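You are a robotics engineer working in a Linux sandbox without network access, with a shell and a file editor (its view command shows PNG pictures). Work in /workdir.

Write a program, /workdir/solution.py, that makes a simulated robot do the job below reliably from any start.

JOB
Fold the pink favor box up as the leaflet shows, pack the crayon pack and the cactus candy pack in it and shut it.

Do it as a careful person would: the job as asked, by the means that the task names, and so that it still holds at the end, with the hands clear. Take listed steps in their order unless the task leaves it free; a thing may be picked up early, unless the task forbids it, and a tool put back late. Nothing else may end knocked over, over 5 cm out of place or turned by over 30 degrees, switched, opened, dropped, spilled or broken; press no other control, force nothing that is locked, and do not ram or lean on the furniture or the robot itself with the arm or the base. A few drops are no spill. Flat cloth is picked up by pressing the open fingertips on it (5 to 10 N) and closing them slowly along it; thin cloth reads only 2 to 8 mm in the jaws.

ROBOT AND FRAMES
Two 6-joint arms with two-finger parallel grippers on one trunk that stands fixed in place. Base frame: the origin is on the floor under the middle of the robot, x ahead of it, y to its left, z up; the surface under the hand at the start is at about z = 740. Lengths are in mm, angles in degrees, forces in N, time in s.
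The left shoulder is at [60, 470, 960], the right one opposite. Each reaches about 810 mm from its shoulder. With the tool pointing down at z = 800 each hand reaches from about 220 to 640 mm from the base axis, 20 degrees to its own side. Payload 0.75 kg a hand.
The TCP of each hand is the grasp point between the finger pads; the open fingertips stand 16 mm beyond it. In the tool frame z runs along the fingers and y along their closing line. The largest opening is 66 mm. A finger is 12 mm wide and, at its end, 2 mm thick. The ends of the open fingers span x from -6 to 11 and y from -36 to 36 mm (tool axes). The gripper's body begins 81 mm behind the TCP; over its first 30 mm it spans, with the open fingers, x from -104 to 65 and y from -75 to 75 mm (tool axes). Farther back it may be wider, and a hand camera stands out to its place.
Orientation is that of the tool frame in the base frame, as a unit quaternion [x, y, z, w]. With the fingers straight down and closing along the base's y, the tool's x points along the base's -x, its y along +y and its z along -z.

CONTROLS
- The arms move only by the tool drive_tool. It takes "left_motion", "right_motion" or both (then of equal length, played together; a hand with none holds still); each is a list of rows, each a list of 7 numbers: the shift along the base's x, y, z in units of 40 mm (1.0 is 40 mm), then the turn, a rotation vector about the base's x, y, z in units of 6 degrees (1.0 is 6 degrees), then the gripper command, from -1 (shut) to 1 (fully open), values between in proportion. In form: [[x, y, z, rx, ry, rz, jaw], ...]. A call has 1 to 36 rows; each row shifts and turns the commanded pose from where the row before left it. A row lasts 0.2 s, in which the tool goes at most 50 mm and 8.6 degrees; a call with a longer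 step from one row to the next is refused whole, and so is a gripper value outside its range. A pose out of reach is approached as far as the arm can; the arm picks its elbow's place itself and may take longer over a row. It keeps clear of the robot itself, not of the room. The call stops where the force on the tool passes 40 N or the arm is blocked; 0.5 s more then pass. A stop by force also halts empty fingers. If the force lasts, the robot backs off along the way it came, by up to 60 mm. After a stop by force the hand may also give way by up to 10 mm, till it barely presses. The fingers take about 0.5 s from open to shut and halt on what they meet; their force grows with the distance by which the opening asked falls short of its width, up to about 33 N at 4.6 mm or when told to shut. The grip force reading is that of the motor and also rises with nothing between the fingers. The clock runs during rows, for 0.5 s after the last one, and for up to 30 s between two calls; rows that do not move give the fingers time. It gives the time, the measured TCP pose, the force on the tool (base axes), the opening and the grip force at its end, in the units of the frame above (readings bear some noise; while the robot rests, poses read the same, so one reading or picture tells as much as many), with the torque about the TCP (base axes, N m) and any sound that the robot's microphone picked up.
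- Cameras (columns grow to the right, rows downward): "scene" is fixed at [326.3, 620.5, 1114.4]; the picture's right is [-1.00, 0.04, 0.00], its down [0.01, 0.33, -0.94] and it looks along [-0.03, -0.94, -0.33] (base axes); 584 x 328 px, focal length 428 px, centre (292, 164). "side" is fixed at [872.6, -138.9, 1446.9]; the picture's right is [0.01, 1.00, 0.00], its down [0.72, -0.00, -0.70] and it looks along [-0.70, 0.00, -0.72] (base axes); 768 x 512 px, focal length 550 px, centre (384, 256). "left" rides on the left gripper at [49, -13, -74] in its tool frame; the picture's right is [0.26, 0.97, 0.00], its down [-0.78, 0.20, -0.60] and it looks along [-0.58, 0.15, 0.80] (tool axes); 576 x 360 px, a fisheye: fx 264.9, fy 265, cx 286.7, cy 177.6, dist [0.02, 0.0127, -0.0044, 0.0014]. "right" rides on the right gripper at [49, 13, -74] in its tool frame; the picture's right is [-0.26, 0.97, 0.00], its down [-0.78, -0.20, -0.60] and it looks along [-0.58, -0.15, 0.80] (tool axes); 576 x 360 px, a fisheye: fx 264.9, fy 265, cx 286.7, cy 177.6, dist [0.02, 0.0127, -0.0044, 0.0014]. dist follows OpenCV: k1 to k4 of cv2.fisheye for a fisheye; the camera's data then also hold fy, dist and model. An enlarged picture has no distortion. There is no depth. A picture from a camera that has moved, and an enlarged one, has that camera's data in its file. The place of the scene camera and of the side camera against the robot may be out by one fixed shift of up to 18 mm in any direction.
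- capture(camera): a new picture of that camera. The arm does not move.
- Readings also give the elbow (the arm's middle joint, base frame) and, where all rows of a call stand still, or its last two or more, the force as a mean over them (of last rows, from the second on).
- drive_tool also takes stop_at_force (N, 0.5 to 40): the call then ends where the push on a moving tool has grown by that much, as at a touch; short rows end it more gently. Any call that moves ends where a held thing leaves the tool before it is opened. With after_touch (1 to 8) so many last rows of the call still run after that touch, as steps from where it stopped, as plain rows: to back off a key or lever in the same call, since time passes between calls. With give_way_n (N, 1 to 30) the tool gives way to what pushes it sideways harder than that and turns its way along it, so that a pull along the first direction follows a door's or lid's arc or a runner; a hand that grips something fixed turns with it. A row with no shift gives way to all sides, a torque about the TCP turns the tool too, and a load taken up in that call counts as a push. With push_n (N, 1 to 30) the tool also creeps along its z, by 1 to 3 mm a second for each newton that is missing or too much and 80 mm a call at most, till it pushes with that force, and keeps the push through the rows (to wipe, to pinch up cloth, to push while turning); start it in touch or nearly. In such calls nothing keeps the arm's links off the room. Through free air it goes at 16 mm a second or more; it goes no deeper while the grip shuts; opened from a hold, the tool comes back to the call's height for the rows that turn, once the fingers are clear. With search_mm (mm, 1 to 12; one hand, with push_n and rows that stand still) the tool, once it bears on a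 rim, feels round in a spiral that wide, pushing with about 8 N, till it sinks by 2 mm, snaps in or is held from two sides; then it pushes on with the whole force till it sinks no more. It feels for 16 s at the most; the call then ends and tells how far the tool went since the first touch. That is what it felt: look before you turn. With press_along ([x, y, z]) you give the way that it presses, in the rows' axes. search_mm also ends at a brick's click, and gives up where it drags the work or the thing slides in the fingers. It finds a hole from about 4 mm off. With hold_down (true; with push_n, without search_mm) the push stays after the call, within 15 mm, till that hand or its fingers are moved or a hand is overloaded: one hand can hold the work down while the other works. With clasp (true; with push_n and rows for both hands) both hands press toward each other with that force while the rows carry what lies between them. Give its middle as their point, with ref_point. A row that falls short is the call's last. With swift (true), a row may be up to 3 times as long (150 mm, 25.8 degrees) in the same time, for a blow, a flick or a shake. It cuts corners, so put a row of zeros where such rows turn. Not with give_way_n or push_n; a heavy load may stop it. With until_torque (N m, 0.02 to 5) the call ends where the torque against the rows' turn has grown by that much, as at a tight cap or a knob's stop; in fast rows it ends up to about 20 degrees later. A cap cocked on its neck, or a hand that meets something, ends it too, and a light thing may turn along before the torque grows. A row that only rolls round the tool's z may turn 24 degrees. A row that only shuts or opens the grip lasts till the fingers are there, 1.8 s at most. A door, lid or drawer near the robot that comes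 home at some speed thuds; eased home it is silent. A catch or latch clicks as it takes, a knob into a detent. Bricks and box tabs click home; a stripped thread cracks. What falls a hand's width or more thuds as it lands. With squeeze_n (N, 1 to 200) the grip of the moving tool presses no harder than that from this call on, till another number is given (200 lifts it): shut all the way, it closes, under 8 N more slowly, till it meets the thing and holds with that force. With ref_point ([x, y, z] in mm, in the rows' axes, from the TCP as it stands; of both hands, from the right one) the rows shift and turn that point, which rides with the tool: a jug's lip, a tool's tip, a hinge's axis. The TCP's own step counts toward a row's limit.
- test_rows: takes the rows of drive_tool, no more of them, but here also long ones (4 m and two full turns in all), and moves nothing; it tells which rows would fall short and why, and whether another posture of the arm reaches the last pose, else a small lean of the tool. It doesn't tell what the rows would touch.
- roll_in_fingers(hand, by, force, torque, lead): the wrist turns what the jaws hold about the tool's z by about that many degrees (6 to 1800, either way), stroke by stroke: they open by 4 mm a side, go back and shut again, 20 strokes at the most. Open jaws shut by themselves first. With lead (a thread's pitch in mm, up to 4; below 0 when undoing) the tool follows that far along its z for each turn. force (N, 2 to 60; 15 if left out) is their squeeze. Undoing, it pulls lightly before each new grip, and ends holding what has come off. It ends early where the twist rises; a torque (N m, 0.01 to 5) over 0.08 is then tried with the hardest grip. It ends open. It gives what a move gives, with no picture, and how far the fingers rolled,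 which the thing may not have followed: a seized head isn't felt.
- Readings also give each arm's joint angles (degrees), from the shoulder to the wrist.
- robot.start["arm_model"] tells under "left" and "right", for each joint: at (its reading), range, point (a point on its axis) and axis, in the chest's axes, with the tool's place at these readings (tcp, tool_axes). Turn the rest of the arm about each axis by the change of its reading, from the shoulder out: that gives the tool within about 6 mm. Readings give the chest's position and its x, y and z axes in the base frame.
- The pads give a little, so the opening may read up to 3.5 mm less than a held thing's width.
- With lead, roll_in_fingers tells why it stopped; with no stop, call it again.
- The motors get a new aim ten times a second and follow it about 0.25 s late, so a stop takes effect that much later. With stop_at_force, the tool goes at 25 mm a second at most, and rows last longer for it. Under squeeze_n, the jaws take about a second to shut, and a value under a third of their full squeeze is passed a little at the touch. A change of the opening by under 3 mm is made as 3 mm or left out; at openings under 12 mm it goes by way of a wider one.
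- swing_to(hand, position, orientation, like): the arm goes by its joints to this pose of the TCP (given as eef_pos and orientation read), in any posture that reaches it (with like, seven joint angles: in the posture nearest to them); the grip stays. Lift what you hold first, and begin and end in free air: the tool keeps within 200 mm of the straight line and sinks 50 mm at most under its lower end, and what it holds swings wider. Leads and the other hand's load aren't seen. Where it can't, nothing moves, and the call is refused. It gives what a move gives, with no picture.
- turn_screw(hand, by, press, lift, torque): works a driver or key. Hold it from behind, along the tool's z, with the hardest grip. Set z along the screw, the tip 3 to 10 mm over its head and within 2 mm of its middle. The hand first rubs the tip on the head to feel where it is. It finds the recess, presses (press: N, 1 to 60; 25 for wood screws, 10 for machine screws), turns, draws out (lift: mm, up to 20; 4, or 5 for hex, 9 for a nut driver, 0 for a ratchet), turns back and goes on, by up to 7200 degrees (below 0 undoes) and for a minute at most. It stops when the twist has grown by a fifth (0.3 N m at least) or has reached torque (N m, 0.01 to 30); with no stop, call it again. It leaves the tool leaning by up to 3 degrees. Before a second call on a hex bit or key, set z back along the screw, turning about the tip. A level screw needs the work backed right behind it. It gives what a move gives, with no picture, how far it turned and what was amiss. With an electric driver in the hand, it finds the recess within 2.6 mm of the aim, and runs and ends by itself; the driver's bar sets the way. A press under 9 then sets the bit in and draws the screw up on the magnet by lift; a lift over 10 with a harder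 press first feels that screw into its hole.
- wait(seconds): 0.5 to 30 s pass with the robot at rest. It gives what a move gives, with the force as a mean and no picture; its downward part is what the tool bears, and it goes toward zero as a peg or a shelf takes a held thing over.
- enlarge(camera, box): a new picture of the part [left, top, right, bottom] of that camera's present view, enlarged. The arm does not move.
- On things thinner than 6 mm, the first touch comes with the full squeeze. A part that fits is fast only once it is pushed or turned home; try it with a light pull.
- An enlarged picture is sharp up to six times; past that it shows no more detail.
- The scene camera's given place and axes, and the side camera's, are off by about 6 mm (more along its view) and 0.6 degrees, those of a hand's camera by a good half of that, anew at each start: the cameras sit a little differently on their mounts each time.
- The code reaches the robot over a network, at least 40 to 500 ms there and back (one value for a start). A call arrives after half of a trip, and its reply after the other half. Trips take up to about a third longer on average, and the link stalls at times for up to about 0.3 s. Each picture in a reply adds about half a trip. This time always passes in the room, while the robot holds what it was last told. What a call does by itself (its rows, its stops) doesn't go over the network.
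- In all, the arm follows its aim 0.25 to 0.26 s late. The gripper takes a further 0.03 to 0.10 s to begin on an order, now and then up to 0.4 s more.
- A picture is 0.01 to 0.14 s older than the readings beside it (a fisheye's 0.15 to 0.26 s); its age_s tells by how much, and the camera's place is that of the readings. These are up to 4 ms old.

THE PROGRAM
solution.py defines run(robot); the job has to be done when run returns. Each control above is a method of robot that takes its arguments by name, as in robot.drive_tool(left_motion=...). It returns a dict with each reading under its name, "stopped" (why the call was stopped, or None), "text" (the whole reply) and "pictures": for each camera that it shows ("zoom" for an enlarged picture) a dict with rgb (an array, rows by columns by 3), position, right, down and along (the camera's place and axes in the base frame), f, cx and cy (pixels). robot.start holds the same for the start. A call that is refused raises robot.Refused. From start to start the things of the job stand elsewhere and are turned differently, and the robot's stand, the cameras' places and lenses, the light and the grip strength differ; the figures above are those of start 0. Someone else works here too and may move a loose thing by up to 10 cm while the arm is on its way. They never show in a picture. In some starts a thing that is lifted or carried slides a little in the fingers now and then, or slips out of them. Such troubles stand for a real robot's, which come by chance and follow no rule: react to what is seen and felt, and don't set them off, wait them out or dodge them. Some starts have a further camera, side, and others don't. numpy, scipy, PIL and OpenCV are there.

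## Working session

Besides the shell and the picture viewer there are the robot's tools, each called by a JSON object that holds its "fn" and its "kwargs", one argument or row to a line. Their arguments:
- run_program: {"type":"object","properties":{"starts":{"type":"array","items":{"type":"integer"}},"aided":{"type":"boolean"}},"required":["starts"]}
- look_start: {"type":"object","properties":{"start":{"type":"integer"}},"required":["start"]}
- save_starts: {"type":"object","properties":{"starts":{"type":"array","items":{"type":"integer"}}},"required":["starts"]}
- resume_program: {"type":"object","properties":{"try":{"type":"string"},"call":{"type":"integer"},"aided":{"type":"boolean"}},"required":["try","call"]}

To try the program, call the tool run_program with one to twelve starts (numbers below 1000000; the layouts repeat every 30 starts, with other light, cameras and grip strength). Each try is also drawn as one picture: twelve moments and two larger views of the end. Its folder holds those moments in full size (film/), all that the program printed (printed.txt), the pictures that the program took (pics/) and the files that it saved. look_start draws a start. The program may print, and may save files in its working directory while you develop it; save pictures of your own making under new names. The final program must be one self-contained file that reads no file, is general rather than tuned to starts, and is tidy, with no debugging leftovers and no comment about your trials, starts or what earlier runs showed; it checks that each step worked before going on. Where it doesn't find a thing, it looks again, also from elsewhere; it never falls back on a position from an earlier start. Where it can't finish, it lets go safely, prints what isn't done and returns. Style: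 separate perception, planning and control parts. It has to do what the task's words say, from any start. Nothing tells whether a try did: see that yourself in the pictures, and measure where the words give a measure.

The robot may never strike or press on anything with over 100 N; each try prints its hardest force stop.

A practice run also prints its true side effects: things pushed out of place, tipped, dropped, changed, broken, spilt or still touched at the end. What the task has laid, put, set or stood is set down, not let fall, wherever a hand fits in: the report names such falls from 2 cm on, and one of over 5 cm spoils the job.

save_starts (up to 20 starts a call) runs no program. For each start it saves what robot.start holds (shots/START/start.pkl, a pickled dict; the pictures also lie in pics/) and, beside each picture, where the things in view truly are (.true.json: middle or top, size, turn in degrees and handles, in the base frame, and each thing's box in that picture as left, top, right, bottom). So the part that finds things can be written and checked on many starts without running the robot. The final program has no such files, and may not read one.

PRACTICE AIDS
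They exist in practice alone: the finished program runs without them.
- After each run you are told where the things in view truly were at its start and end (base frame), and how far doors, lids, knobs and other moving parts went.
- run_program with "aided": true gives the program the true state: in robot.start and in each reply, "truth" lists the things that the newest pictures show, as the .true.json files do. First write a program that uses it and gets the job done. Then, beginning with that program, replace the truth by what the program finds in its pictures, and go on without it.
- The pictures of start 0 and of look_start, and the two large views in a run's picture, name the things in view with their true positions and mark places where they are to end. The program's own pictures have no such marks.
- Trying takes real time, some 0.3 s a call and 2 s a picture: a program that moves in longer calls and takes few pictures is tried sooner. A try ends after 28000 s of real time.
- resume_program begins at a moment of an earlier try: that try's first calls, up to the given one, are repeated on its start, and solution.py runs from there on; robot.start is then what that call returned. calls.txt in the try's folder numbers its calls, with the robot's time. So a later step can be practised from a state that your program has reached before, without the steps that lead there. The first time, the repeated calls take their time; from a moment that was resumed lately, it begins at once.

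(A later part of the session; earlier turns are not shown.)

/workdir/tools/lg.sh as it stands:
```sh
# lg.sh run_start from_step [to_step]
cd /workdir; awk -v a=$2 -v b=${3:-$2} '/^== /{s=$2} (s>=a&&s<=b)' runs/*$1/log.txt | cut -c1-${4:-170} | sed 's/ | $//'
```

View /workdir/runs/066_start40/film.png

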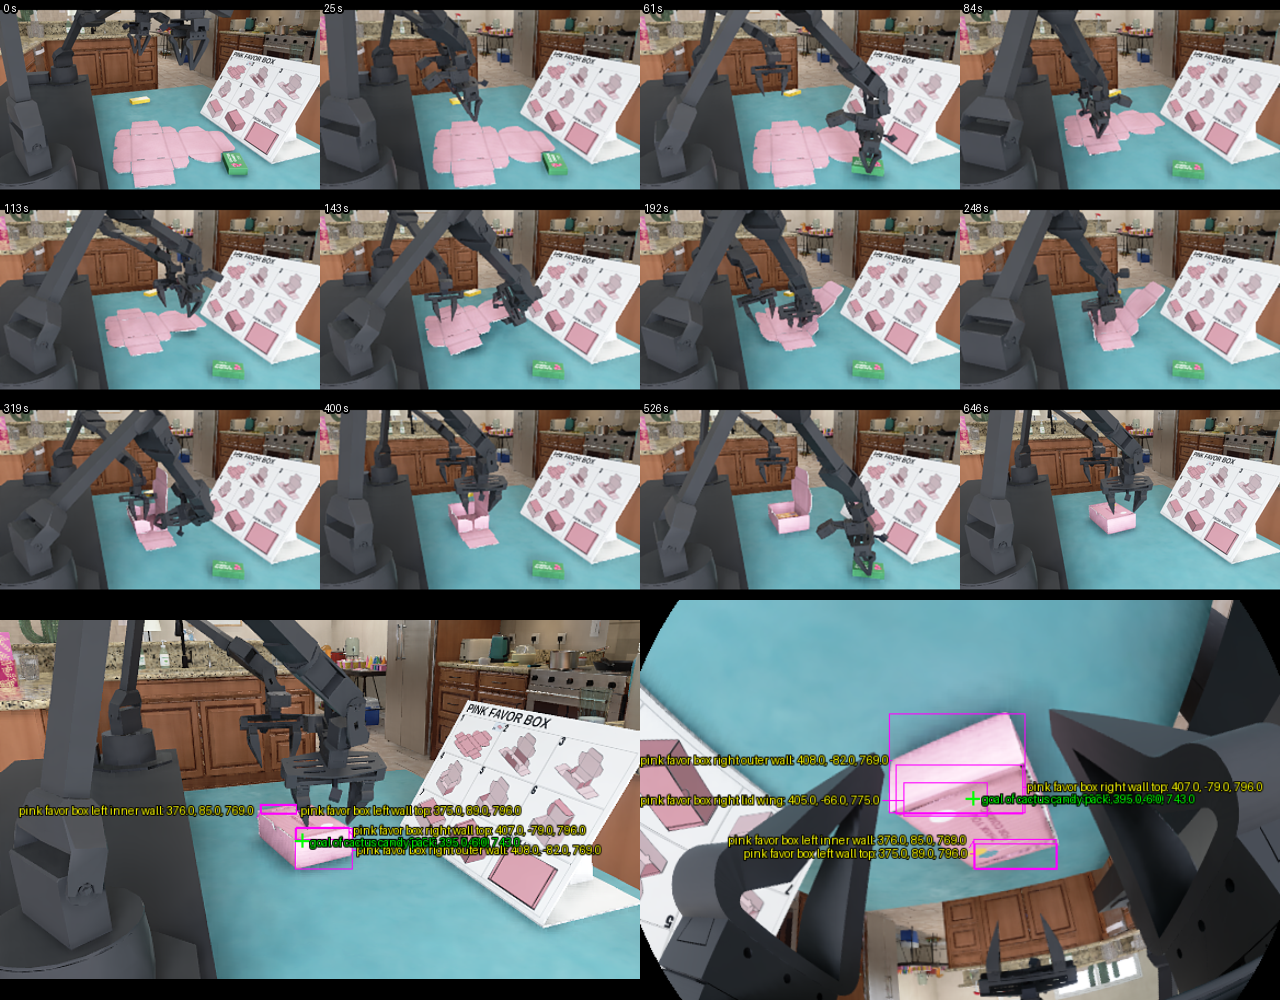

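```bash
cd /workdir; sed -n 13,23p runs/066_start40/log.txt | cut -c1-200;  sed -n 187,209p runs/066_start40/log.txt | cut -c1-200; sed -n '284,292p' runs/066_start40/calls.txt | cut -c1-900; for d in runs/06[1236]_*; do echo -n "$(basename $d): "; grep "pick+3" $d/log.txt | grep -o " [lr] .* w[0-9.]*" | awk '{printf "%s %s; ", $1, $NF}'; echo; done
```

```text
== 1 make_room call 22 t=25 real=31
#23 pick+27 l 9,461,109 e-3,-1,2 | 
#26 pick+27 l -4,462,37 e-1,0,0 | 
#28 pick+32 l -10,461,8 e-3,0,1 w45.4 | cra=405,278,749,-172,0
#29 make_room+10 l 60,581,21 e-5,-2,-1 w45.4 | cra=494,382,762,-151,1
#30 make_room+12 l -42,188,114 e-3,2,-1 | cra=503,382,749,-150,0
#31 pick+27 r 217,167,103 e-2,-1,-4 | 
#33 pick+27 r 225,155,37 e0,-1,0 | 
#35 pick+32 r 226,149,6 e0,-1,-1 w49.0 | 
#36 make_room+10 r 194,177,18 e-2,1,-4 w49.0 | cac=492,-386,761,149,1
#37 make_room+12 r 26,187,117 e0,-1,2 | cac=494,-385,750,150,0
== 10 pack call 267 t=483 real=626
#268 pick+27 l 131,366,108 e-3,-1,-1 | 
#271 pick+27 l 135,366,37 e0,0,0 | 
#273 pick+32 l 139,365,7 e0,-3,0 w45.6 | cra=505,379,749,-151,0
#274 pack+6 l -17,193,22 e-2,3,0 w45.6 | cra=354,203,765,-178,1
  LOOK277 786/0.99 d 0,-1,1 1,0,0 box 3,2,0 | 
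#279 pack+9 l 1,29,79 e-2,0,1 w45.6 | cra=377,41,821,-178,1
#280 pack+11 l 2,30,11 e-1,1,2 w45.6 | cra=379,42,753,-178,1
#281 pack+12 l -10,31,98 e0,2,-2 | box=377,12,2
  LOOK284 1043/0.99 d 0,-1,0 0,1,0 box 3,1,0 | 
#285 pack+15 l -4,191,115 e-2,0,0 | 
== 11 pack call 285 t=516 real=658
#286 pick+27 r 99,401,108 e-2,-1,-1 | 
#288 pick+27 r 102,397,38 e-1,0,1 | 
#290 pick+32 r 105,399,7 e-1,-1,0 w46.4 | 
#291 pack+6 r -14,191,22 e1,1,0 w46.4 | cac=370,-180,766,-178,0
  LOOK294 843/0.98 d 0,0,0 -1,0,1 box 4,1,1 | 
#296 pack+9 r 2,29,79 e-1,0,0 w46.4 | cac=382,-19,822,-178,1
#297 pack+11 r 2,28,10 e-1,-1,1 w46.4 | cac=382,-18,753,-178,0
  !! {'heard': 'crack'}
#298 pack+12 r -10,30,98 e0,1,-2 | box=377,9,2 cra=377,41,752,-178,0 cac=381,-20,753,-178,0
  LOOK301 1227/0.99 d 2,2,0 1,-2,0 box 3,2,1 | 
#302 pack+15 r -20,191,115 e-1,1,0 | 
284 510.9 s enlarge
285 516.2 s drive_tool
286 519.5 s drive_tool
287 519.7 s capture
288 521.5 s drive_tool
289 521.7 s capture
290 525.9 s drive_tool
291 529.1 s drive_tool
292 529.2 s capture
061_start0: 
061_start1: 
061_start2: 
061_start3: 
061_start4: 
061_start5: 
061_start6: 
061_start7: 
062_start11: l w45.4; l w45.4; r w49.3; 
062_start12: l w45.6; r w49.1; l w45.6; r w49.1; 
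062_start14: l w45.6; r w49.0; l w45.6; r w49.0; 
062_start2: l w45.6; r w49.3; r w49.3; l w45.6; r w49.3; 
062_start4: l w45.6; r w49.1; l w45.6; r w49.3; 
062_start5: l w45.6; r w49.3; l w45.6; r w49.3; 
062_start6: l w45.5; r w49.0; l w45.5; r w49.3; 
062_start7: l w45.5; r w49.1; l w45.5; r w49.1; 
062_start8: l w45.6; r w49.2; 
062_start9: l w45.6; l w45.6; r w49.1; 
063_start1: l w45.5; r w49.2; l w45.5; r w49.2; 
063_start13: l w45.6; r w49.4; l w45.6; r w49.4; 
063_start15: l w45.5; r w49.2; 
063_start16: l w45.6; r w49.3; 
063_start17: l w45.5; r w49.3; r w49.3; l w45.8; r w49.3; 
063_start18: l w45.5; r w49.0; 
063_start19: l w45.5; r w49.0; l w45.5; r w49.3; 
063_start33: l w45.6; r w49.3; l w45.6; r w49.3; 
063_start6: l w45.5; r w49.0; l w45.5; r w49.3; 
063_start8: l w45.6; r w49.2; l w45.6; r w49.2; 
066_start15: l w45.5; r w49.2; l w45.8; r w49.2; 
066_start18: l w45.5; r w49.0; 
066_start30: l w45.6; l w45.6; r w49.1; 
066_start31: l w45.6; r w49.1; l w45.7; r w49.3; 
066_start32: l w45.5; r w49.2; l w45.5; r w49.2; 
066_start34: l w45.4; r w49.3; l w45.4; r w49.3; 
066_start37: l w45.5; r w49.1; 
066_start40: l w45.4; r w49.0; l w45.6; r w46.4; 
066_start41: l w45.5; l w45.6; r w49.3; 
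066_start44: l w45.6; r w49.3; l w45.6; l w45.6; r w49.3; 
066_start46: l w45.6; r w49.1; 
066_start49: l w45.5; r w49.3; l w45.5; r w49.1; 
```

```bash
cd /workdir; bash tools/lg.sh 066_start37 5 8 150 | head -95
```

```text
== 5 fold_front call 89 t=144 real=181
#90 slide+19 l -1,117,60 e-1,2,0 r 1,116,60 e1,1,0
  LOOK93 1413/0.95 d 1,-2,0 0,1,0 box -4,1,0
#95 slide+19 l -5,118,60 e-4,2,-1 r 0,115,60 e0,0,0
#96 slide+20 l -2,117,12 e-2,2,0 r -1,114,12 e-1,-1,0
#97 slide+21 l -2,117,3 e-2,2,0 r -2,116,1 e-2,1,-2 | box=316,-9,4
#98 slide+26 l 60,117,2 e-9,1,-1 F-12,10,16 r 48,116,1 e-5,2,-2 | B=41 box=370,-5,1
#99 slide+28 l 65,118,2 e-10,1,-1 F-12,10,16 r 51,116,1 e-5,3,-2 | box=374,-5,1
#100 slide+30 l 62,121,56 e-3,3,-4 r 51,117,58 e0,1,-2
  LOOK103 1357/0.94 d 3,3,1 0,-3,-1 box -4,2,-1
#104 fold_front+13 l -68,61,76 e-1,1,0 r 20,82,69 e0,2,-1
#105 fold_front+15 l -85,26,47 e0,0,1 r 28,60,42 e0,0,2
  LOOK108 1181/0.97 d 0,1,-1 0,-1,1 box -4,2,-1
#109 fold_front+15 l -86,26,46 e-1,0,1 r 28,59,41 e0,-1,1
#111 fold_front+16 l -82,26,12 e0,0,1 r 29,44,12 e1,0,0
#112 fold_front+17 r 28,43,7 e0,-1,1 F0,1,21
#113 fold_front+18 l -56,27,28 e-10,1,-8 | F=46 box=376,-4,0
#114 fold_front+19 l -9,26,30 e-4,-1,3 | F=135 box=380,-3,-2
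#115 fold_front+22 l -7,26,29 e-5,0,5 | F=138 lfe=-5 rfe=-5
#116 fold_front+22 l -5,26,27 e-4,-1,6 w31.5 | F=142 lfe=-15 rfe=-15
#117 fold_front+23 l -6,25,27 e-3,-2,4 w31.5 | F=140 lfe=-13 rfe=-13
#118 fold_front+24 l -55,58,81 e-2,1,-3 | F=83 lfe=-4 rfe=-4
#119 fold_front+26 l -61,129,93 e-1,1,-2 r -10,151,89 e0,1,-1
  LOOK122 1505/0.98 d -11,-5,0 3,2,0 box -5,2,-1 F=84~1(83) lfe=-5~1(-4) rfe=-4~1(-4)
== 6 fold_ears call 122 t=196 real=246
#123 fold_ears+13 l -20,191,114 e-1,2,-1 r -6,195,112 e-4,5,-3
#124 fold_ears+14 l -84,131,80 e1,3,1 r -8,42,90 e2,0,0
  LOOK127 1303/0.95 d 0,1,0 -1,0,0 box -4,1,-1
#129 fold_ears+14 l -85,128,79 e0,0,0 r -10,40,87 e0,-2,-3
#130 hold_floor+2 r -21,11,12 e1,-1,2
#131 hold_floor+3 r -23,11,2 e-1,-1,-3
#132 fold_ears+17 l -53,58,24 e-1,4,1 | F=77 lfe=146 box=380,-6,-4
#133 fold_ears+19 l -54,57,24 e-3,3,0 | F=80 lfe=172
#134 fold_ears+22 l -46,126,92 e-1,1,-1 | F=78 lfe=92
#135 fold_ears+25 l 80,131,37 e-3,1,0
  LOOK138 735/0.97 d -5,4,0 0,-3,0 box -4,1,0 lfe=93~2(92)
#139 fold_ears+25 l 82,130,37 e0,0,1
#140 fold_ears+26 l 68,28,44 e-2,0,1 | B=27 lbe=172
#141 fold_ears+27 l 20,92,98 e-1,0,-2 | B=32 lbe=90
#142 fold_ears+30 l -27,191,112 e-3,2,-3 r -9,150,99 e1,0,-1
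  LOOK145 1930/0.94 d -1,0,0 0,0,0 box -3,1,0 F=80~1(78) B=33~1(32) lbe=92~2(90) rw=11~1(14)
== 7 fold_ears call 145 t=239 real=299
#146 fold_ears+13 l -26,191,114 e-2,3,-1 r 3,190,115 e-1,0,0
#147 fold_ears+14 l -10,44,90 e0,2,0 r -91,130,76 e-1,2,-1
  LOOK150 1449/0.98 d 1,1,0 1,0,0 box -4,1,0
#152 fold_ears+14 l -10,44,87 e-1,2,-3 r -89,125,77 e2,-3,1
#153 hold_floor+2 l -23,15,9 e-1,3,-1
#154 hold_floor+3 l -24,12,3 e-2,0,-2
#155 fold_ears+17 r -53,58,24 e2,4,0 | F=76 rfe=144 box=381,-4,-2
#156 fold_ears+19 r -55,57,24 e-2,3,-1 | F=80 rfe=172
#157 fold_ears+22 r -53,127,94 e0,2,0 | rfe=92
#158 fold_ears+25 r 83,129,32 e-1,0,1
  LOOK161 620/0.98 d -1,-2,0 -7,5,0 box -4,1,0 rfe=91~12(92)
#162 fold_ears+25 r 84,130,32 e0,0,0
  LOOK165 629/0.98 d 0,0,0 0,0,0 box -4,1,0 rfe=91~12(92)
#166 fold_ears+25 r 84,129,32 e0,0,0
#167 fold_ears+26 r 72,28,42 e0,0,2 | B=23 rbe=172
#168 fold_ears+27 r 31,91,103 e0,-1,-1 | B=32 rbe=91
  LOOK171 1033/0.98 d 0,0,0 0,0,0 box -4,1,0 rfe=91~12(92) rbe=91~12(91)
== 8 lock_side call 171 t=280 real=355
#172 grip_back_w+9 r 101,153,56 e-1,0,1
  LOOK175 591/0.99 d 0,0,0 0,-1,1 box -4,1,0 rfe=91~12(92) rbe=91~6(91)
#176 grip_back_w+9 r 102,152,56 e0,-2,1
#177 grip_back_w+10 r 29,87,44 e5,2,4 | B=90
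#178 grip_back_w+13 l -24,10,3 e-1,1,-2 r 53,60,36 e-1,2,-1 w5.2 | B=87 L=0 rbe=172 box=380,-5,-4
#180 grip_back_w+15 l -22,191,114 e-3,1,-1 | box=382,-4,-4
  LOOK183 1278/0.98 d -6,-2,0 3,-1,0 box -5,2,0 B=87~1(87) rfe=89~5(92) rbe=170~12(172)
#184 raise_side+8 l 18,207,64 e-3,0,-1
  LOOK187 1050/0.96 d 0,0,-1 0,0,0 box -4,1,0 rbe=170~12(172)
#189 raise_side+8 l 20,207,63 e-1,0,-1
#191 raise_side+9 l 31,201,32 e3,-1,1
#192 raise_side+10 r 56,59,57 e-1,1,-2 w5.2 | B=76 tilt=11
#193 raise_side+11 l 29,160,32 e1,1,1 | lo=3
#194 raise_side+12 r 57,60,35 e0,2,-2 F-7,7,20 w5.2 | B=87 lo=8 lt=4 li=3 tilt=0
#195 raise_side+13 l 1,56,121 e1,2,1 | lo=90 lt=10 li=8
#196 raise_side+14 l 5,174,132 e-2,0,-1 | lt=1 li=1
#197 roll_side+17 l -1,214,49 e-2,3,-2 | lo=44
  LOOK200 715/0.97 d 0,1,0 0,-2,0 box -5,1,0 lo=46~1(45) rbe=170~12(172)
#202 roll_side+17 l -1,214,49 e-3,4,-1
#203 roll_side+25 l 2,100,55 e2,2,7 | lfe=97 lbe=100 lo=91 lt=73 li=25
#204 roll_side+26 l -2,78,13 e-2,-1,3 | F=82 lfe=89 lbe=90 lo=88 lt=79 li=77
#205 roll_side+27 l 0,84,11 e0,-1,1 w8.5 | lo=90 lt=69 li=111 box=384,-8,-3
#206 roll_side+28 l -2,83,3 e-2,-2,-1 w9.4
#207 roll_side+29 l -2,93,94 e-2,0,-3 | lfe=86 lo=51 lt=41 li=63
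  LOOK210 982/0.97 d -3,2,0 -3,-2,0 box -4,1,0 lfe=93~3(86) lo=56~2(51) lt=15~14(41) li=87~13(63) rbe=170~12(172)
  LOOK213 933/0.97 d 0,0,0 0,0,0 box -4,1,-1 lfe=93~3(86) lt=42~6(41) li=61~7(63) rbe=170~12(172)
#214 roll_side+21 l 0,112,89 e-2,0,-1
  LOOK217 964/0.98 d 1,1,0 0,0,0 box -4,1,-1 lfe=93~3(86) rbe=173~5(172)
#218 roll_side+21 l 2,113,90 e0,1,0
#219 roll_side+25 l 0,74,46 e0,2,1 | lfe=92 lo=84 lt=47 li=70
#220 roll_side+26 l -2,78,12 e-2,-1,2 | lfe=89 lo=88 lt=61 li=95
#221 roll_side+27 l 0,84,12 e0,-1,2 w8.5 | lo=90 lt=68 li=112 box=387,-10,-3
#222 roll_side+28 l -2,84,4 e-2,-1,0 w9.5
#223 roll_side+29 l -4,95,93 e-4,2,-4 | lfe=86 lo=52 lt=41 li=66
  LOOK226 911/0.97 d -3,2,0 -3,-2,0 box -4,1,0 lfe=93~3(86) lo=57~2(52) lt=12~12(41) li=93~11(66)
```

```bash
cd /workdir; for d in runs/066_* ; do echo "$(basename $d | cut -c10-): $(awk '/^== /{s=$2} (s==5)' $d/log.txt | grep -e 'fold_front+\(19\|2[0-9]\)' | sed 's/^#[0-9]* fold_front//; s/ e[-0-9,]*//; s/box=[-0-9,]*//; s/ r -.*|/|/' | tr '\n' ';' | sed 's/  */ /g' | cut -c1-420)"; done
```

```text
15: +19 l -12,24,31 | F=137 lfe=-4 rfe=-4 ;+22 l -10,23,29 | F=141 lfe=-13 rfe=-13;+22 l -9,23,28 F-14,14,15 | F=144 lfe=-20 rfe=-20;+22 l -7,22,26 F-14,14,18 w31.5 | F=148 lfe=-30 rfe=-30;+23 l -9,23,28 | F=142 lfe=-20 rfe=-20;+24 l -55,57,84 | F=84 lfe=-13 rfe=-13;+26 l -63,127,96| ;
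18: +19 l -8,26,30 | F=135 ;+22 l -6,25,28 F-11,12,12 | F=139 lfe=-9 rfe=-9;+22 l -5,25,27 F-13,13,14 | F=143 lfe=-17 rfe=-17;+23 l -6,25,28 | F=140 lfe=-14 rfe=-14;+24 l -54,58,82 | F=83 lfe=-4 rfe=-4;+26 l -61,130,95| ;
30: +19 l -9,24,31 | F=136 lfe=-2 rfe=-2 ;+22 l -8,24,29 | F=140 lfe=-10 rfe=-10;+22 l -6,24,27 F-14,15,14 w31.5 | F=144 lfe=-20 rfe=-20;+23 l -7,24,28 | F=141 lfe=-17 rfe=-17;+24 l -54,57,83 | F=84 lfe=-8 rfe=-8;+26 l -61,128,96| ;
31: +19 l -9,26,31 | F=137 lfe=-5 rfe=-5 ;+22 l -7,26,30 | F=140 lfe=-11 rfe=-11;+22 l -5,25,28 F-16,18,15 w31.6 | F=142 lfe=-17 rfe=-17;+22 l -3,25,27 F-15,14,18 w31.6 | F=146 lfe=-25 rfe=-25;+23 l -5,25,28 | F=143 lfe=-21 rfe=-21;+24 l -54,57,83 | F=85 lfe=-11 rfe=-11 ;+26 l -60,128,97| ;
32: +19 l -9,25,31 | F=138 lfe=-6 rfe=-6 ;+22 l -7,25,29 F-11,14,12 | F=142 lfe=-14 rfe=-14;+22 l -5,25,27 F-16,17,16 | F=146 lfe=-24 rfe=-24;+23 l -6,25,28 | F=144 lfe=-22 rfe=-22;+24 l -56,58,84 | F=85 lfe=-10 rfe=-10;+26 l -61,128,96| ;
34: +19 l -7,25,31 | F=136 lfe=-2 rfe=-2 ;+22 l -6,25,29 | F=139 lfe=-8 rfe=-8;+22 l -4,25,27 F-10,13,14 | F=143 lfe=-17 rfe=-17;+23 l -5,25,28 | F=141 lfe=-14 rfe=-14;+24 l -53,59,83 | F=83 lfe=-6 rfe=-6;+26 l -60,129,95| ;
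37: +19 l -9,26,30 | F=135 ;+22 l -7,26,29 | F=138 lfe=-5 rfe=-5;+22 l -5,26,27 w31.5 | F=142 lfe=-15 rfe=-15;+23 l -6,25,27 w31.5 | F=140 lfe=-13 rfe=-13;+24 l -55,58,81 | F=83 lfe=-4 rfe=-4;+26 l -61,129,93| ;
40: +19 l -10,26,31 | F=138 lfe=-6 rfe=-6 ;+22 l -8,26,29 | F=142 lfe=-14 rfe=-14;+22 l -6,25,27 F-12,13,15 | F=145 lfe=-22 rfe=-22;+23 l -6,25,27 | F=143;+24 l -54,58,83 | F=85 lfe=-10 rfe=-10;+26 l -60,129,95| ;
41: +19 l -12,25,30 F-13,14,11 w31.5 | F=139 lfe=-8 rfe=-8;+22 l -11,25,29 F-12,12,13 w31.5 | F=143 lfe=-17 rfe=-17;+22 l -8,24,26 F-14,17,17 w31.6 | F=147 lfe=-29 rfe=-29 ;+23 l -9,24,27 w31.7 | F=145 lfe=-27 rfe=-27;+24 l -54,57,83 | F=86 lfe=-13 rfe=-13;+26 l -61,128,96| ;
44: +19 l -10,26,30 w31.5 | F=138 lfe=-6 rfe=-6 ;+22 l -9,26,29 F-11,13,12 w31.5 | F=141 lfe=-14 rfe=-14;+22 l -7,25,27 F-12,14,16 w31.6 | F=144 lfe=-21 rfe=-21;+23 l -8,25,28 w31.5 | F=142 lfe=-18 rfe=-18;+24 l -55,58,83 | F=84 lfe=-8 rfe=-8;+26 l -62,128,95| ;
46: +19 l -9,25,31 | F=136 lfe=-3 rfe=-3 ;+22 l -7,25,30 | F=140 lfe=-11 rfe=-11;+22 l -5,25,27 F-11,13,15 | F=144 lfe=-21 rfe=-21;+23 l -6,25,29 | F=142 lfe=-19 rfe=-19;+24 l -54,58,83 | F=84 lfe=-8 rfe=-8;+26 l -61,128,96| ;
49: +19 l -10,26,29 w31.6 | F=138 lfe=-5 rfe=-5 ;+22 l -9,25,28 w31.8 | F=141 lfe=-13 rfe=-13;+22 l -7,25,26 F-15,14,14 w32.1 | F=145 lfe=-22 rfe=-22;+23 l -7,25,27 w31.6 | F=142 lfe=-18 rfe=-18;+24 l -54,58,82 | F=84 lfe=-8 rfe=-8;+26 l -60,128,95| ;
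```

```bash
cd /workdir; bash tools/lg.sh 066_start37 8 8 150 | grep -v -e "roll_side+2[1567]" | sed -n '24,70p'; echo; bash tools/lg.sh 066_start34 12 13 160 | head -60
```

```text
  LOOK213 933/0.97 d 0,0,0 0,0,0 box -4,1,-1 lfe=93~3(86) lt=42~6(41) li=61~7(63) rbe=170~12(172)
  LOOK217 964/0.98 d 1,1,0 0,0,0 box -4,1,-1 lfe=93~3(86) rbe=173~5(172)
#222 roll_side+28 l -2,84,4 e-2,-1,0 w9.5
#223 roll_side+29 l -4,95,93 e-4,2,-4 | lfe=86 lo=52 lt=41 li=66
  LOOK226 911/0.97 d -3,2,0 -3,-2,0 box -4,1,0 lfe=93~3(86) lo=57~2(52) lt=12~12(41) li=93~11(66)
  LOOK229 899/0.98 d 0,-1,0 0,0,0 box -4,1,0 lfe=93~4(86) lt=44~4(41) li=62~5(66)
  LOOK233 929/0.97 d 1,1,0 0,0,0 box -5,1,0 lfe=93~4(86)
#239 roll_side+28 l -2,84,3 e-2,-1,-1 w9.4
#240 roll_side+29 l -4,95,95 e-4,2,-2 | B=89 lfe=87 lo=52 lt=41 li=66 box=389,-10,-3
  LOOK243 925/0.98 d -3,1,0 -2,-1,0 box -4,0,-1 lfe=93~4(87) lo=56~2(52) lt=18~12(41) li=90~11(66)
  LOOK246 909/0.98 d 0,0,0 0,0,0 box -4,1,-1 lfe=93~4(87) lt=45~5(41) li=62~6(66)
#248 release_bac+8 r 0,190,115 e-2,0,0 | B=43 rbe=104 rw=12 box=377,17,-20
  LOOK251 1830/0.98 d -7,-27,0 74,13,0 box -4,0,0 B=42~0(43) rbe=105~1(104)
  SETBACK the left wall has sprung open
#252 withdraw+8 l -77,174,115 e-2,0,0
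#253 withdraw+8 r 55,183,114 e-2,1,-1
  LOOK256 1705/0.98 d 1,0,0 0,0,0 box -4,1,0 F=84~1(82) B=42~1(43) L=1~1(-0) T=-0~3(0) lfe=88~4(87) lbe=93~5(90) lo=49~1(51) lt=47~7(40) li=62~8(65) l
== 8 lock_side call 256 t=413 real=579
#257 grip_back_w+6 r 56,182,112 e-1,1,-3
#258 grip_back_w+7 l -12,44,115 e-2,2,0
  LOOK261 1564/0.99 d 0,1,0 0,0,0 box -4,1,0 lt=50~6(40) li=58~6(65)
#262 grip_back_w+7 l -10,40,115 e0,-2,0
#263 hold_floor+2 l -23,15,10 e-1,3,0
#264 hold_floor+3 l -23,12,3 e-1,0,-1
#265 grip_back_w+9 r 101,153,56 e-1,0,1
  LOOK268 412/0.99 d 0,-1,0 -1,0,0 box -4,1,0 lt=50~6(40) li=58~6(65)
#269 grip_back_w+9 r 102,153,56 e0,0,1
#270 grip_back_w+10 r 31,85,43 e7,0,3 | B=87
#271 grip_back_w+13 l -24,11,4 e-1,0,-1 r 53,60,37 e-1,2,-1 w5.9 | rbe=172 rw=9 box=375,17,-22
#272 grip_back_w+15 l -79,174,114 e-3,-1,-1 | box=377,19,-22
  LOOK275 818/0.97 d -4,-3,-1 4,0,0 box -5,0,0 B=85~1(86) lt=49~6(40) li=59~6(65) rbe=170~12(172)
#276 bring_back+5 r 82,49,39 e-1,-1,2 w5.9 | B=85 box=378,2,-2
  LOOK279 855/0.97 d -8,-4,0 1,1,0 box -5,1,-1 lt=49~6(40) li=59~6(65) rbe=170~12(172)
#280 raise_side+6 r 58,60,34 e-2,1,-4 w5.9
#281 square_back+7 r 55,62,31 e-3,4,-6 w5.2 | B=91 box=376,-1,-1
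  LOOK284 860/0.97 d 3,3,0 1,-3,0 box -4,1,0 B=90~1(91) lt=49~5(40) li=58~6(65) rbe=170~12(172)
#285 square_back+7 r 57,59,32 e-3,3,-6 w5.2 | B=88
  LOOK288 834/0.97 d 0,0,0 0,0,0 box -4,1,0 B=88~1(88) lt=49~5(40) li=58~6(65) rbe=169~12(172)
  LOOK292 930/0.97 d 0,0,1 0,0,0 box -4,1,0 lt=50~5(40) li=57~6(65) rbe=173~5(172)
#298 roll_side+28 l -2,82,4 e-2,-3,0 w9.2
#299 roll_side+29 l -2,93,95 e-2,0,-2 | lfe=86 lo=52 lt=41 li=68
  LOOK302 929/0.98 d -1,4,0 -4,-2,0 box -5,0,0 lo=56~2(52) lt=17~11(41) li=92~11(68)
  LOOK305 968/0.98 d 0,-1,0 0,0,0 box -5,1,0 lt=46~5(41) li=64~6(68)
  LOOK309 953/0.98 d 0,1,0 0,0,0 box -5,0,0
#315 roll_side+28 l -3,84,4 e-3,-1,0 w9.4 | lt=68 li=112
#316 roll_side+29 l -4,95,95 e-3,2,-1 | lfe=87 lo=52 lt=41 li=68
  LOOK319 952/0.98 d 0,1,0 -1,-1,0 box -4,0,0 lo=53~1(52) lt=70~12(41) li=36~14(68)

== 12 fold_wings call 289 t=528 real=664
#290 fold_wings+5 l 53,170,118 e-3,0,-2 r 37,186,123 e-3,1,-2
  LOOK293 943/0.99 d -2,-1,1 -1,0,-1 box -7,2,0
#295 fold_wings+5 l 57,171,119 e1,1,-1 r 40,187,121 e0,1,-4
#296 fold_wings+11 l 57,50,116 e0,2,0 w1.8 r 81,170,117 e1,0,-3 | box=386,9,1 cra=389,43,752,-178,0 cac=390,-19,753,1,0
#297 pinch_wing+13 r 82,112,114 e0,0,-1
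#298 pinch_wing+14 r 50,109,114 e4,5,-3 w46.4 | rw=38 box=381,10,-3 cra=386,43,752,178,0 cac=383,-18,753,-2,0
  LOOK301 734/0.99 d 2,4,0 11,-4,0 box -7,1,0 rw=43~12(39)
#302 pinch_wing+19 r 52,107,116 e2,5,0 w46.4 | rw=47
  LOOK305 723/1.00 d 0,0,0 1,0,0 box -8,1,0 rw=42~12(47)
#306 pinch_wing+22 r 60,47,116 e0,2,0 w33.5 | rw=144 box=388,8,1 cra=389,42,752,-179,0 cac=390,-20,753,1,0
#307 pinch_wing+23 r 62,46,116 e-3,1,-1 w5.8 | rw=172 box=386,8,0 cac=388,-20,753,0,0
#308 fold_wings+16 l 56,157,115 e-3,-1,-1 | cra=388,42,752,180,0
  LOOK311 1016/1.00 d 2,-2,0 -7,2,0 box -7,2,0 rw=168~4(172)
#312 pinch_wing+13 l 81,114,121 e-1,2,0
#313 pinch_wing+14 l 49,108,120 e3,4,-2 | L=-2 lt=91 lw=32 box=378,2,6 cra=376,36,752,-173,0 cac=383,-25,753,6,0
  LOOK316 966/0.99 d 20,-1,0 3,1,0 box -8,2,0 lw=33~2(32)
#317 pinch_wing+19 l 54,104,121 e4,2,-1 | lw=52
  LOOK320 1003/0.99 d 3,-1,0 0,1,0 box -8,1,0 lw=51~4(52)
#321 pinch_wing+22 l 82,63,123 e14,14,-5 F-6,21,4 w33.5 | lw=34 box=400,3,-5 cra=406,38,753,175,1 cac=400,-24,754,-5,1
#322 pinch_wing+23 l 77,53,126 e4,6,-2 w1.8 | lw=7 box=389,4,1 cra=392,39,752,-179,0 cac=391,-23,753,0,0
#323 pinch_wing+26 l 70,158,136 e-2,0,-2 | lw=20 box=388,7,0 cra=392,42,752,180,0 cac=390,-21,753,-1,0
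  LOOK326 996/0.99 d -31,2,0 -5,-3,0 box -8,2,0 lw=20~2(20)
#327 pinch_wing+13 l 81,114,121 e-1,2,-1
#328 pinch_wing+14 l 47,105,121 e1,1,-1 w46.4 | lw=57 cra=390,42,752,-180,0
  LOOK331 1007/0.99 d 3,-1,0 1,1,0 box -8,2,1 lw=55~3(57)
#332 pinch_wing+22 l 53,51,127 e-2,2,-1 | lw=137 cra=393,43,752,179,0
#333 pinch_wing+23 l 58,50,127 e0,1,-1 w5.4 | lw=172 cra=391,42,752,-179,0
#334 fold_wings+19 r 40,97,128 e-2,0,1 | rw=104 box=389,4,2 cra=392,40,752,-178,0 cac=393,-23,753,1,0
#335 fold_wings+20 r 37,149,144 e-3,-1,-1
  LOOK338 926/1.00 d -1,2,0 -8,-2,0 box -8,2,0 lw=170~12(172) rw=106~6(104)
== 13 shut_lid call 338 t=589 real=783
#339 shut_lid+12 l 3,51,105 e2,1,2 w5.0 r -1,161,188 e-1,1,-2 | F=90 B=91 L=46 box=391,2,4 cra=392,38,753,-176,1 cac=395,-24,755,3,1
  LOOK342 930/1.00 d 0,3,-2 -5,-2,0 box -8,1,0 L=46~1(46) lw=173~2(172)
#343 shut_lid+14 r -20,-13,164 e0,2,1
#344 shut_lid+15 r 2,-18,89 e-10,-3,1 F-17,15,2 | L=49 T=116 box=402,9,8 cra=400,45,752,-172,0 cac=407,-17,753,7,0
#345 shut_lid+16 l -8,53,82 e3,3,1 w5.0 r -11,-12,67 e-3,3,-2 | L=66 T=110 box=398,5,9 cra=396,41,752,-171,0 cac=404,-21,754,9,0
  LOOK348 1082/0.99 d -3,-1,0 -7,0,1 box -8,1,1 L=66~1(66) T=94~1(110)
  SETBACK the flap is not behind the front wall
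#350 withdraw+8 r -44,186,113 e-2,0,-2 | T=103 box=396,4,9 cra=394,40,752,-171,0 cac=401,-21,753,8,0
#351 withdraw+8 l 22,189,116 e0,0,1 | lw=104 box=387,15,12 cra=383,52,752,-168,0 cac=394,-10,753,11,0
  LOOK354 1449/0.99 d 17,-15,1 0,11,0 box -8,2,0 F=91~1(89) B=92~1(91) L=38~1(66) T=64~2(103) lfe=90~16(90) lbe=90~12(90) lo=90~2(90) lt=94~12(91) li=90~12(88) 
== 13 shut_lid call 354 t=627 real=853
#355 fold_wings+5 l 56,172,119 e0,2,-1 r 39,185,126 e-1,0,1
  LOOK358 1111/0.98 d -1,-1,0 -1,1,0 box -8,3,0 L=38~1(66) T=64~1(103) lfe=90~16(90) lbe=90~12(90) lt=94~12(91) li=90~12(88) rfe=90~12(90) rbe=90~12(90) rt=90~1
#360 fold_wings+5 l 53,171,119 e-3,1,-1 r 41,186,125 e1,1,1
#361 fold_wings+8 r 0,95,36 e0,1,1 | L=39 T=63
#362 pinch_wing+21 l 10,151,102 e1,1,-1
#363 pinch_wing+22 l 8,51,108 e1,1,-1 | L=33 lw=134 cra=383,50,752,-168,0 cac=395,-12,753,11,0
#364 pinch_wing+23 l 11,51,112 e1,1,0 w5.0 | L=37 lw=172 box=389,14,13 cac=397,-11,753,12,0
#365 fold_wings+20 r 38,151,143 e-2,1,-2 | rt=93 box=393,14,15 cra=386,51,753,-166,1 cac=402,-11,754,14,1
  LOOK368 1142/0.99 d -2,3,-1 -12,-2,0 box -8,3,0 lfe=90~16(90) lbe=90~12(90) lt=95~12(91) li=90~12(88) lw=170~12(172) rfe=90~12(90) rbe=90~12(90) rt=90~12(93) 
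#369 shut_lid+12 l 3,50,102 e1,0,0 w5.0 r -2,159,189 e-2,-1,-1 | L=47 box=396,12,17 cra=388,47,752,-163,0 cac=406,-14,754,16,0
  LOOK372 1146/1.00 d -1,4,0 -8,-4,0 box -8,2,0 L=47~1(47) lfe=90~16(90) lbe=90~12(90) lt=96~12(91) li=90~12(88) lw=170~12(172) rfe=90~12(90) rbe=90~12(90) rt=9
#373 shut_lid+14 r -21,-13,162 e-1,2,-1
#374 shut_lid+15 r 4,-17,86 e-8,-2,-3 F-21,13,0 | T=116 box=407,19,20 cra=397,54,753,-160,1 cac=418,-5,755,19,1
#375 shut_lid+16 l -14,51,80 e-3,1,0 w5.0 r -13,-13,65 e-5,2,-4 | L=66 box=398,11,21 cra=385,46,752,-160,0 cac=407,-14,753,19,0
  LOOK378 1132/0.99 d 2,2,1 0,-2,0 box -8,2,0 L=66~1(66) T=114~5(116) lfe=90~16(90) lbe=90~12(90) lt=95~13(91) li=90~12(88) lw=170~12(172) rfe=90~12(90) rbe=90~
#379 shut_lid+20 r -31,1,90 e-1,1,4 | T=103 box=385,1,18 cra=374,36,753,-163,1 cac=393,-25,754,17,1
  !! {'left hand out of reach, approached as far as the arm can': 'row 4 (row 4: joint 4 at its end (1 is at the shoulder); short by 13.0 mm and 5.0 degree
```

```bash
cd /workdir; for d in runs/06[36]_* ; do l=$(awk '/^== /{s=$2} (s==12)' $d/log.txt | grep -e 'pinch_wing+\(14\|19\|23\)' | sed -E 's/^#[0-9]* pinch_wing//; s/ [-0-9]+,[-0-9]+,[-0-9]+ e[-0-9,]*//; s/ c(ra|ac)=[-0-9,]*//g; s/ w4[0-9.]*//; s/box=[-0-9]*,[-0-9]*,/y/; s/ \|//; s/ (L|lt|rt|F|B)=[-0-9]*//g' | tr '\n' ';' | cut -c1-330); [ -n "$l" ] && echo "$(basename $d | cut -c10-): $l"; done
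```

```text
15: +14 r rw=48;+23 r w5.1 rw=172;+14 l lw=19 y5;+19 l lw=48 y7;+19 l lw=28 y-2;+23 l w2.1 lw=8 y-2;+14 l lw=55;+23 l w6.2 lw=172 y-1;
30: +14 r rw=40 y-4;+23 r w5.7 rw=172 y-1;+14 l lw=31 y4;+19 l lw=49;+23 l w5.5 lw=172 y-1;
31: +14 r rw=37 y-1;+19 r rw=47;+23 r w5.8 rw=172;+14 l lw=37 y7;+19 l lw=59;+23 l w2.0 lw=8;+14 l lw=58;+23 l w5.6 lw=172 y3;
32: +14 r rw=41 y-3;+19 r rw=49;+23 r w5.3 rw=172;+14 l lw=28 y6;+19 l lw=46 y9;+19 l lw=58;+23 l w2.0 lw=8 y1;+14 l lw=57;+23 l w6.3 lw=172 y1;
34: +14 r rw=38 y-3;+19 r rw=47;+23 r w5.8 rw=172 y0;+14 l lw=32 y6;+19 l lw=52;+23 l w1.8 lw=7 y1;+14 l lw=57;+23 l w5.4 lw=172;
40: +14 r rw=46 y-1;+23 r w6.6 rw=172;+14 l lw=15 y11;+19 l lw=61 y9;+23 l w1.9 lw=9 y2;+14 l lw=53 y1;+23 l w5.2 lw=172 y1;
41: +14 r rw=38 y-1;+19 r rw=45;+23 r w5.4 rw=172 y2;+14 l lw=22 y8;+19 l lw=38 y11;+19 l lw=56;+23 l w2.0 lw=8 y2;+14 l lw=55;+23 l w5.8 lw=172;
44: +14 r rw=30 y-4;+19 r rw=43;+23 r w5.3 rw=172 y0;+14 l lw=17 y9;+19 l lw=47 y10;+23 l w2.2 lw=8 y0;+14 l lw=54;+23 l w6.6 lw=172 y-1;
49: +14 r rw=32 y-4;+19 r lw=2 rw=46 y-6;+23 r w6.0 rw=172;+14 l lw=19 y10;+19 l lw=47 y11;+23 l w2.1 lw=8 y1;+14 l lw=54 y1;+23 l w5.7 lw=172;
```

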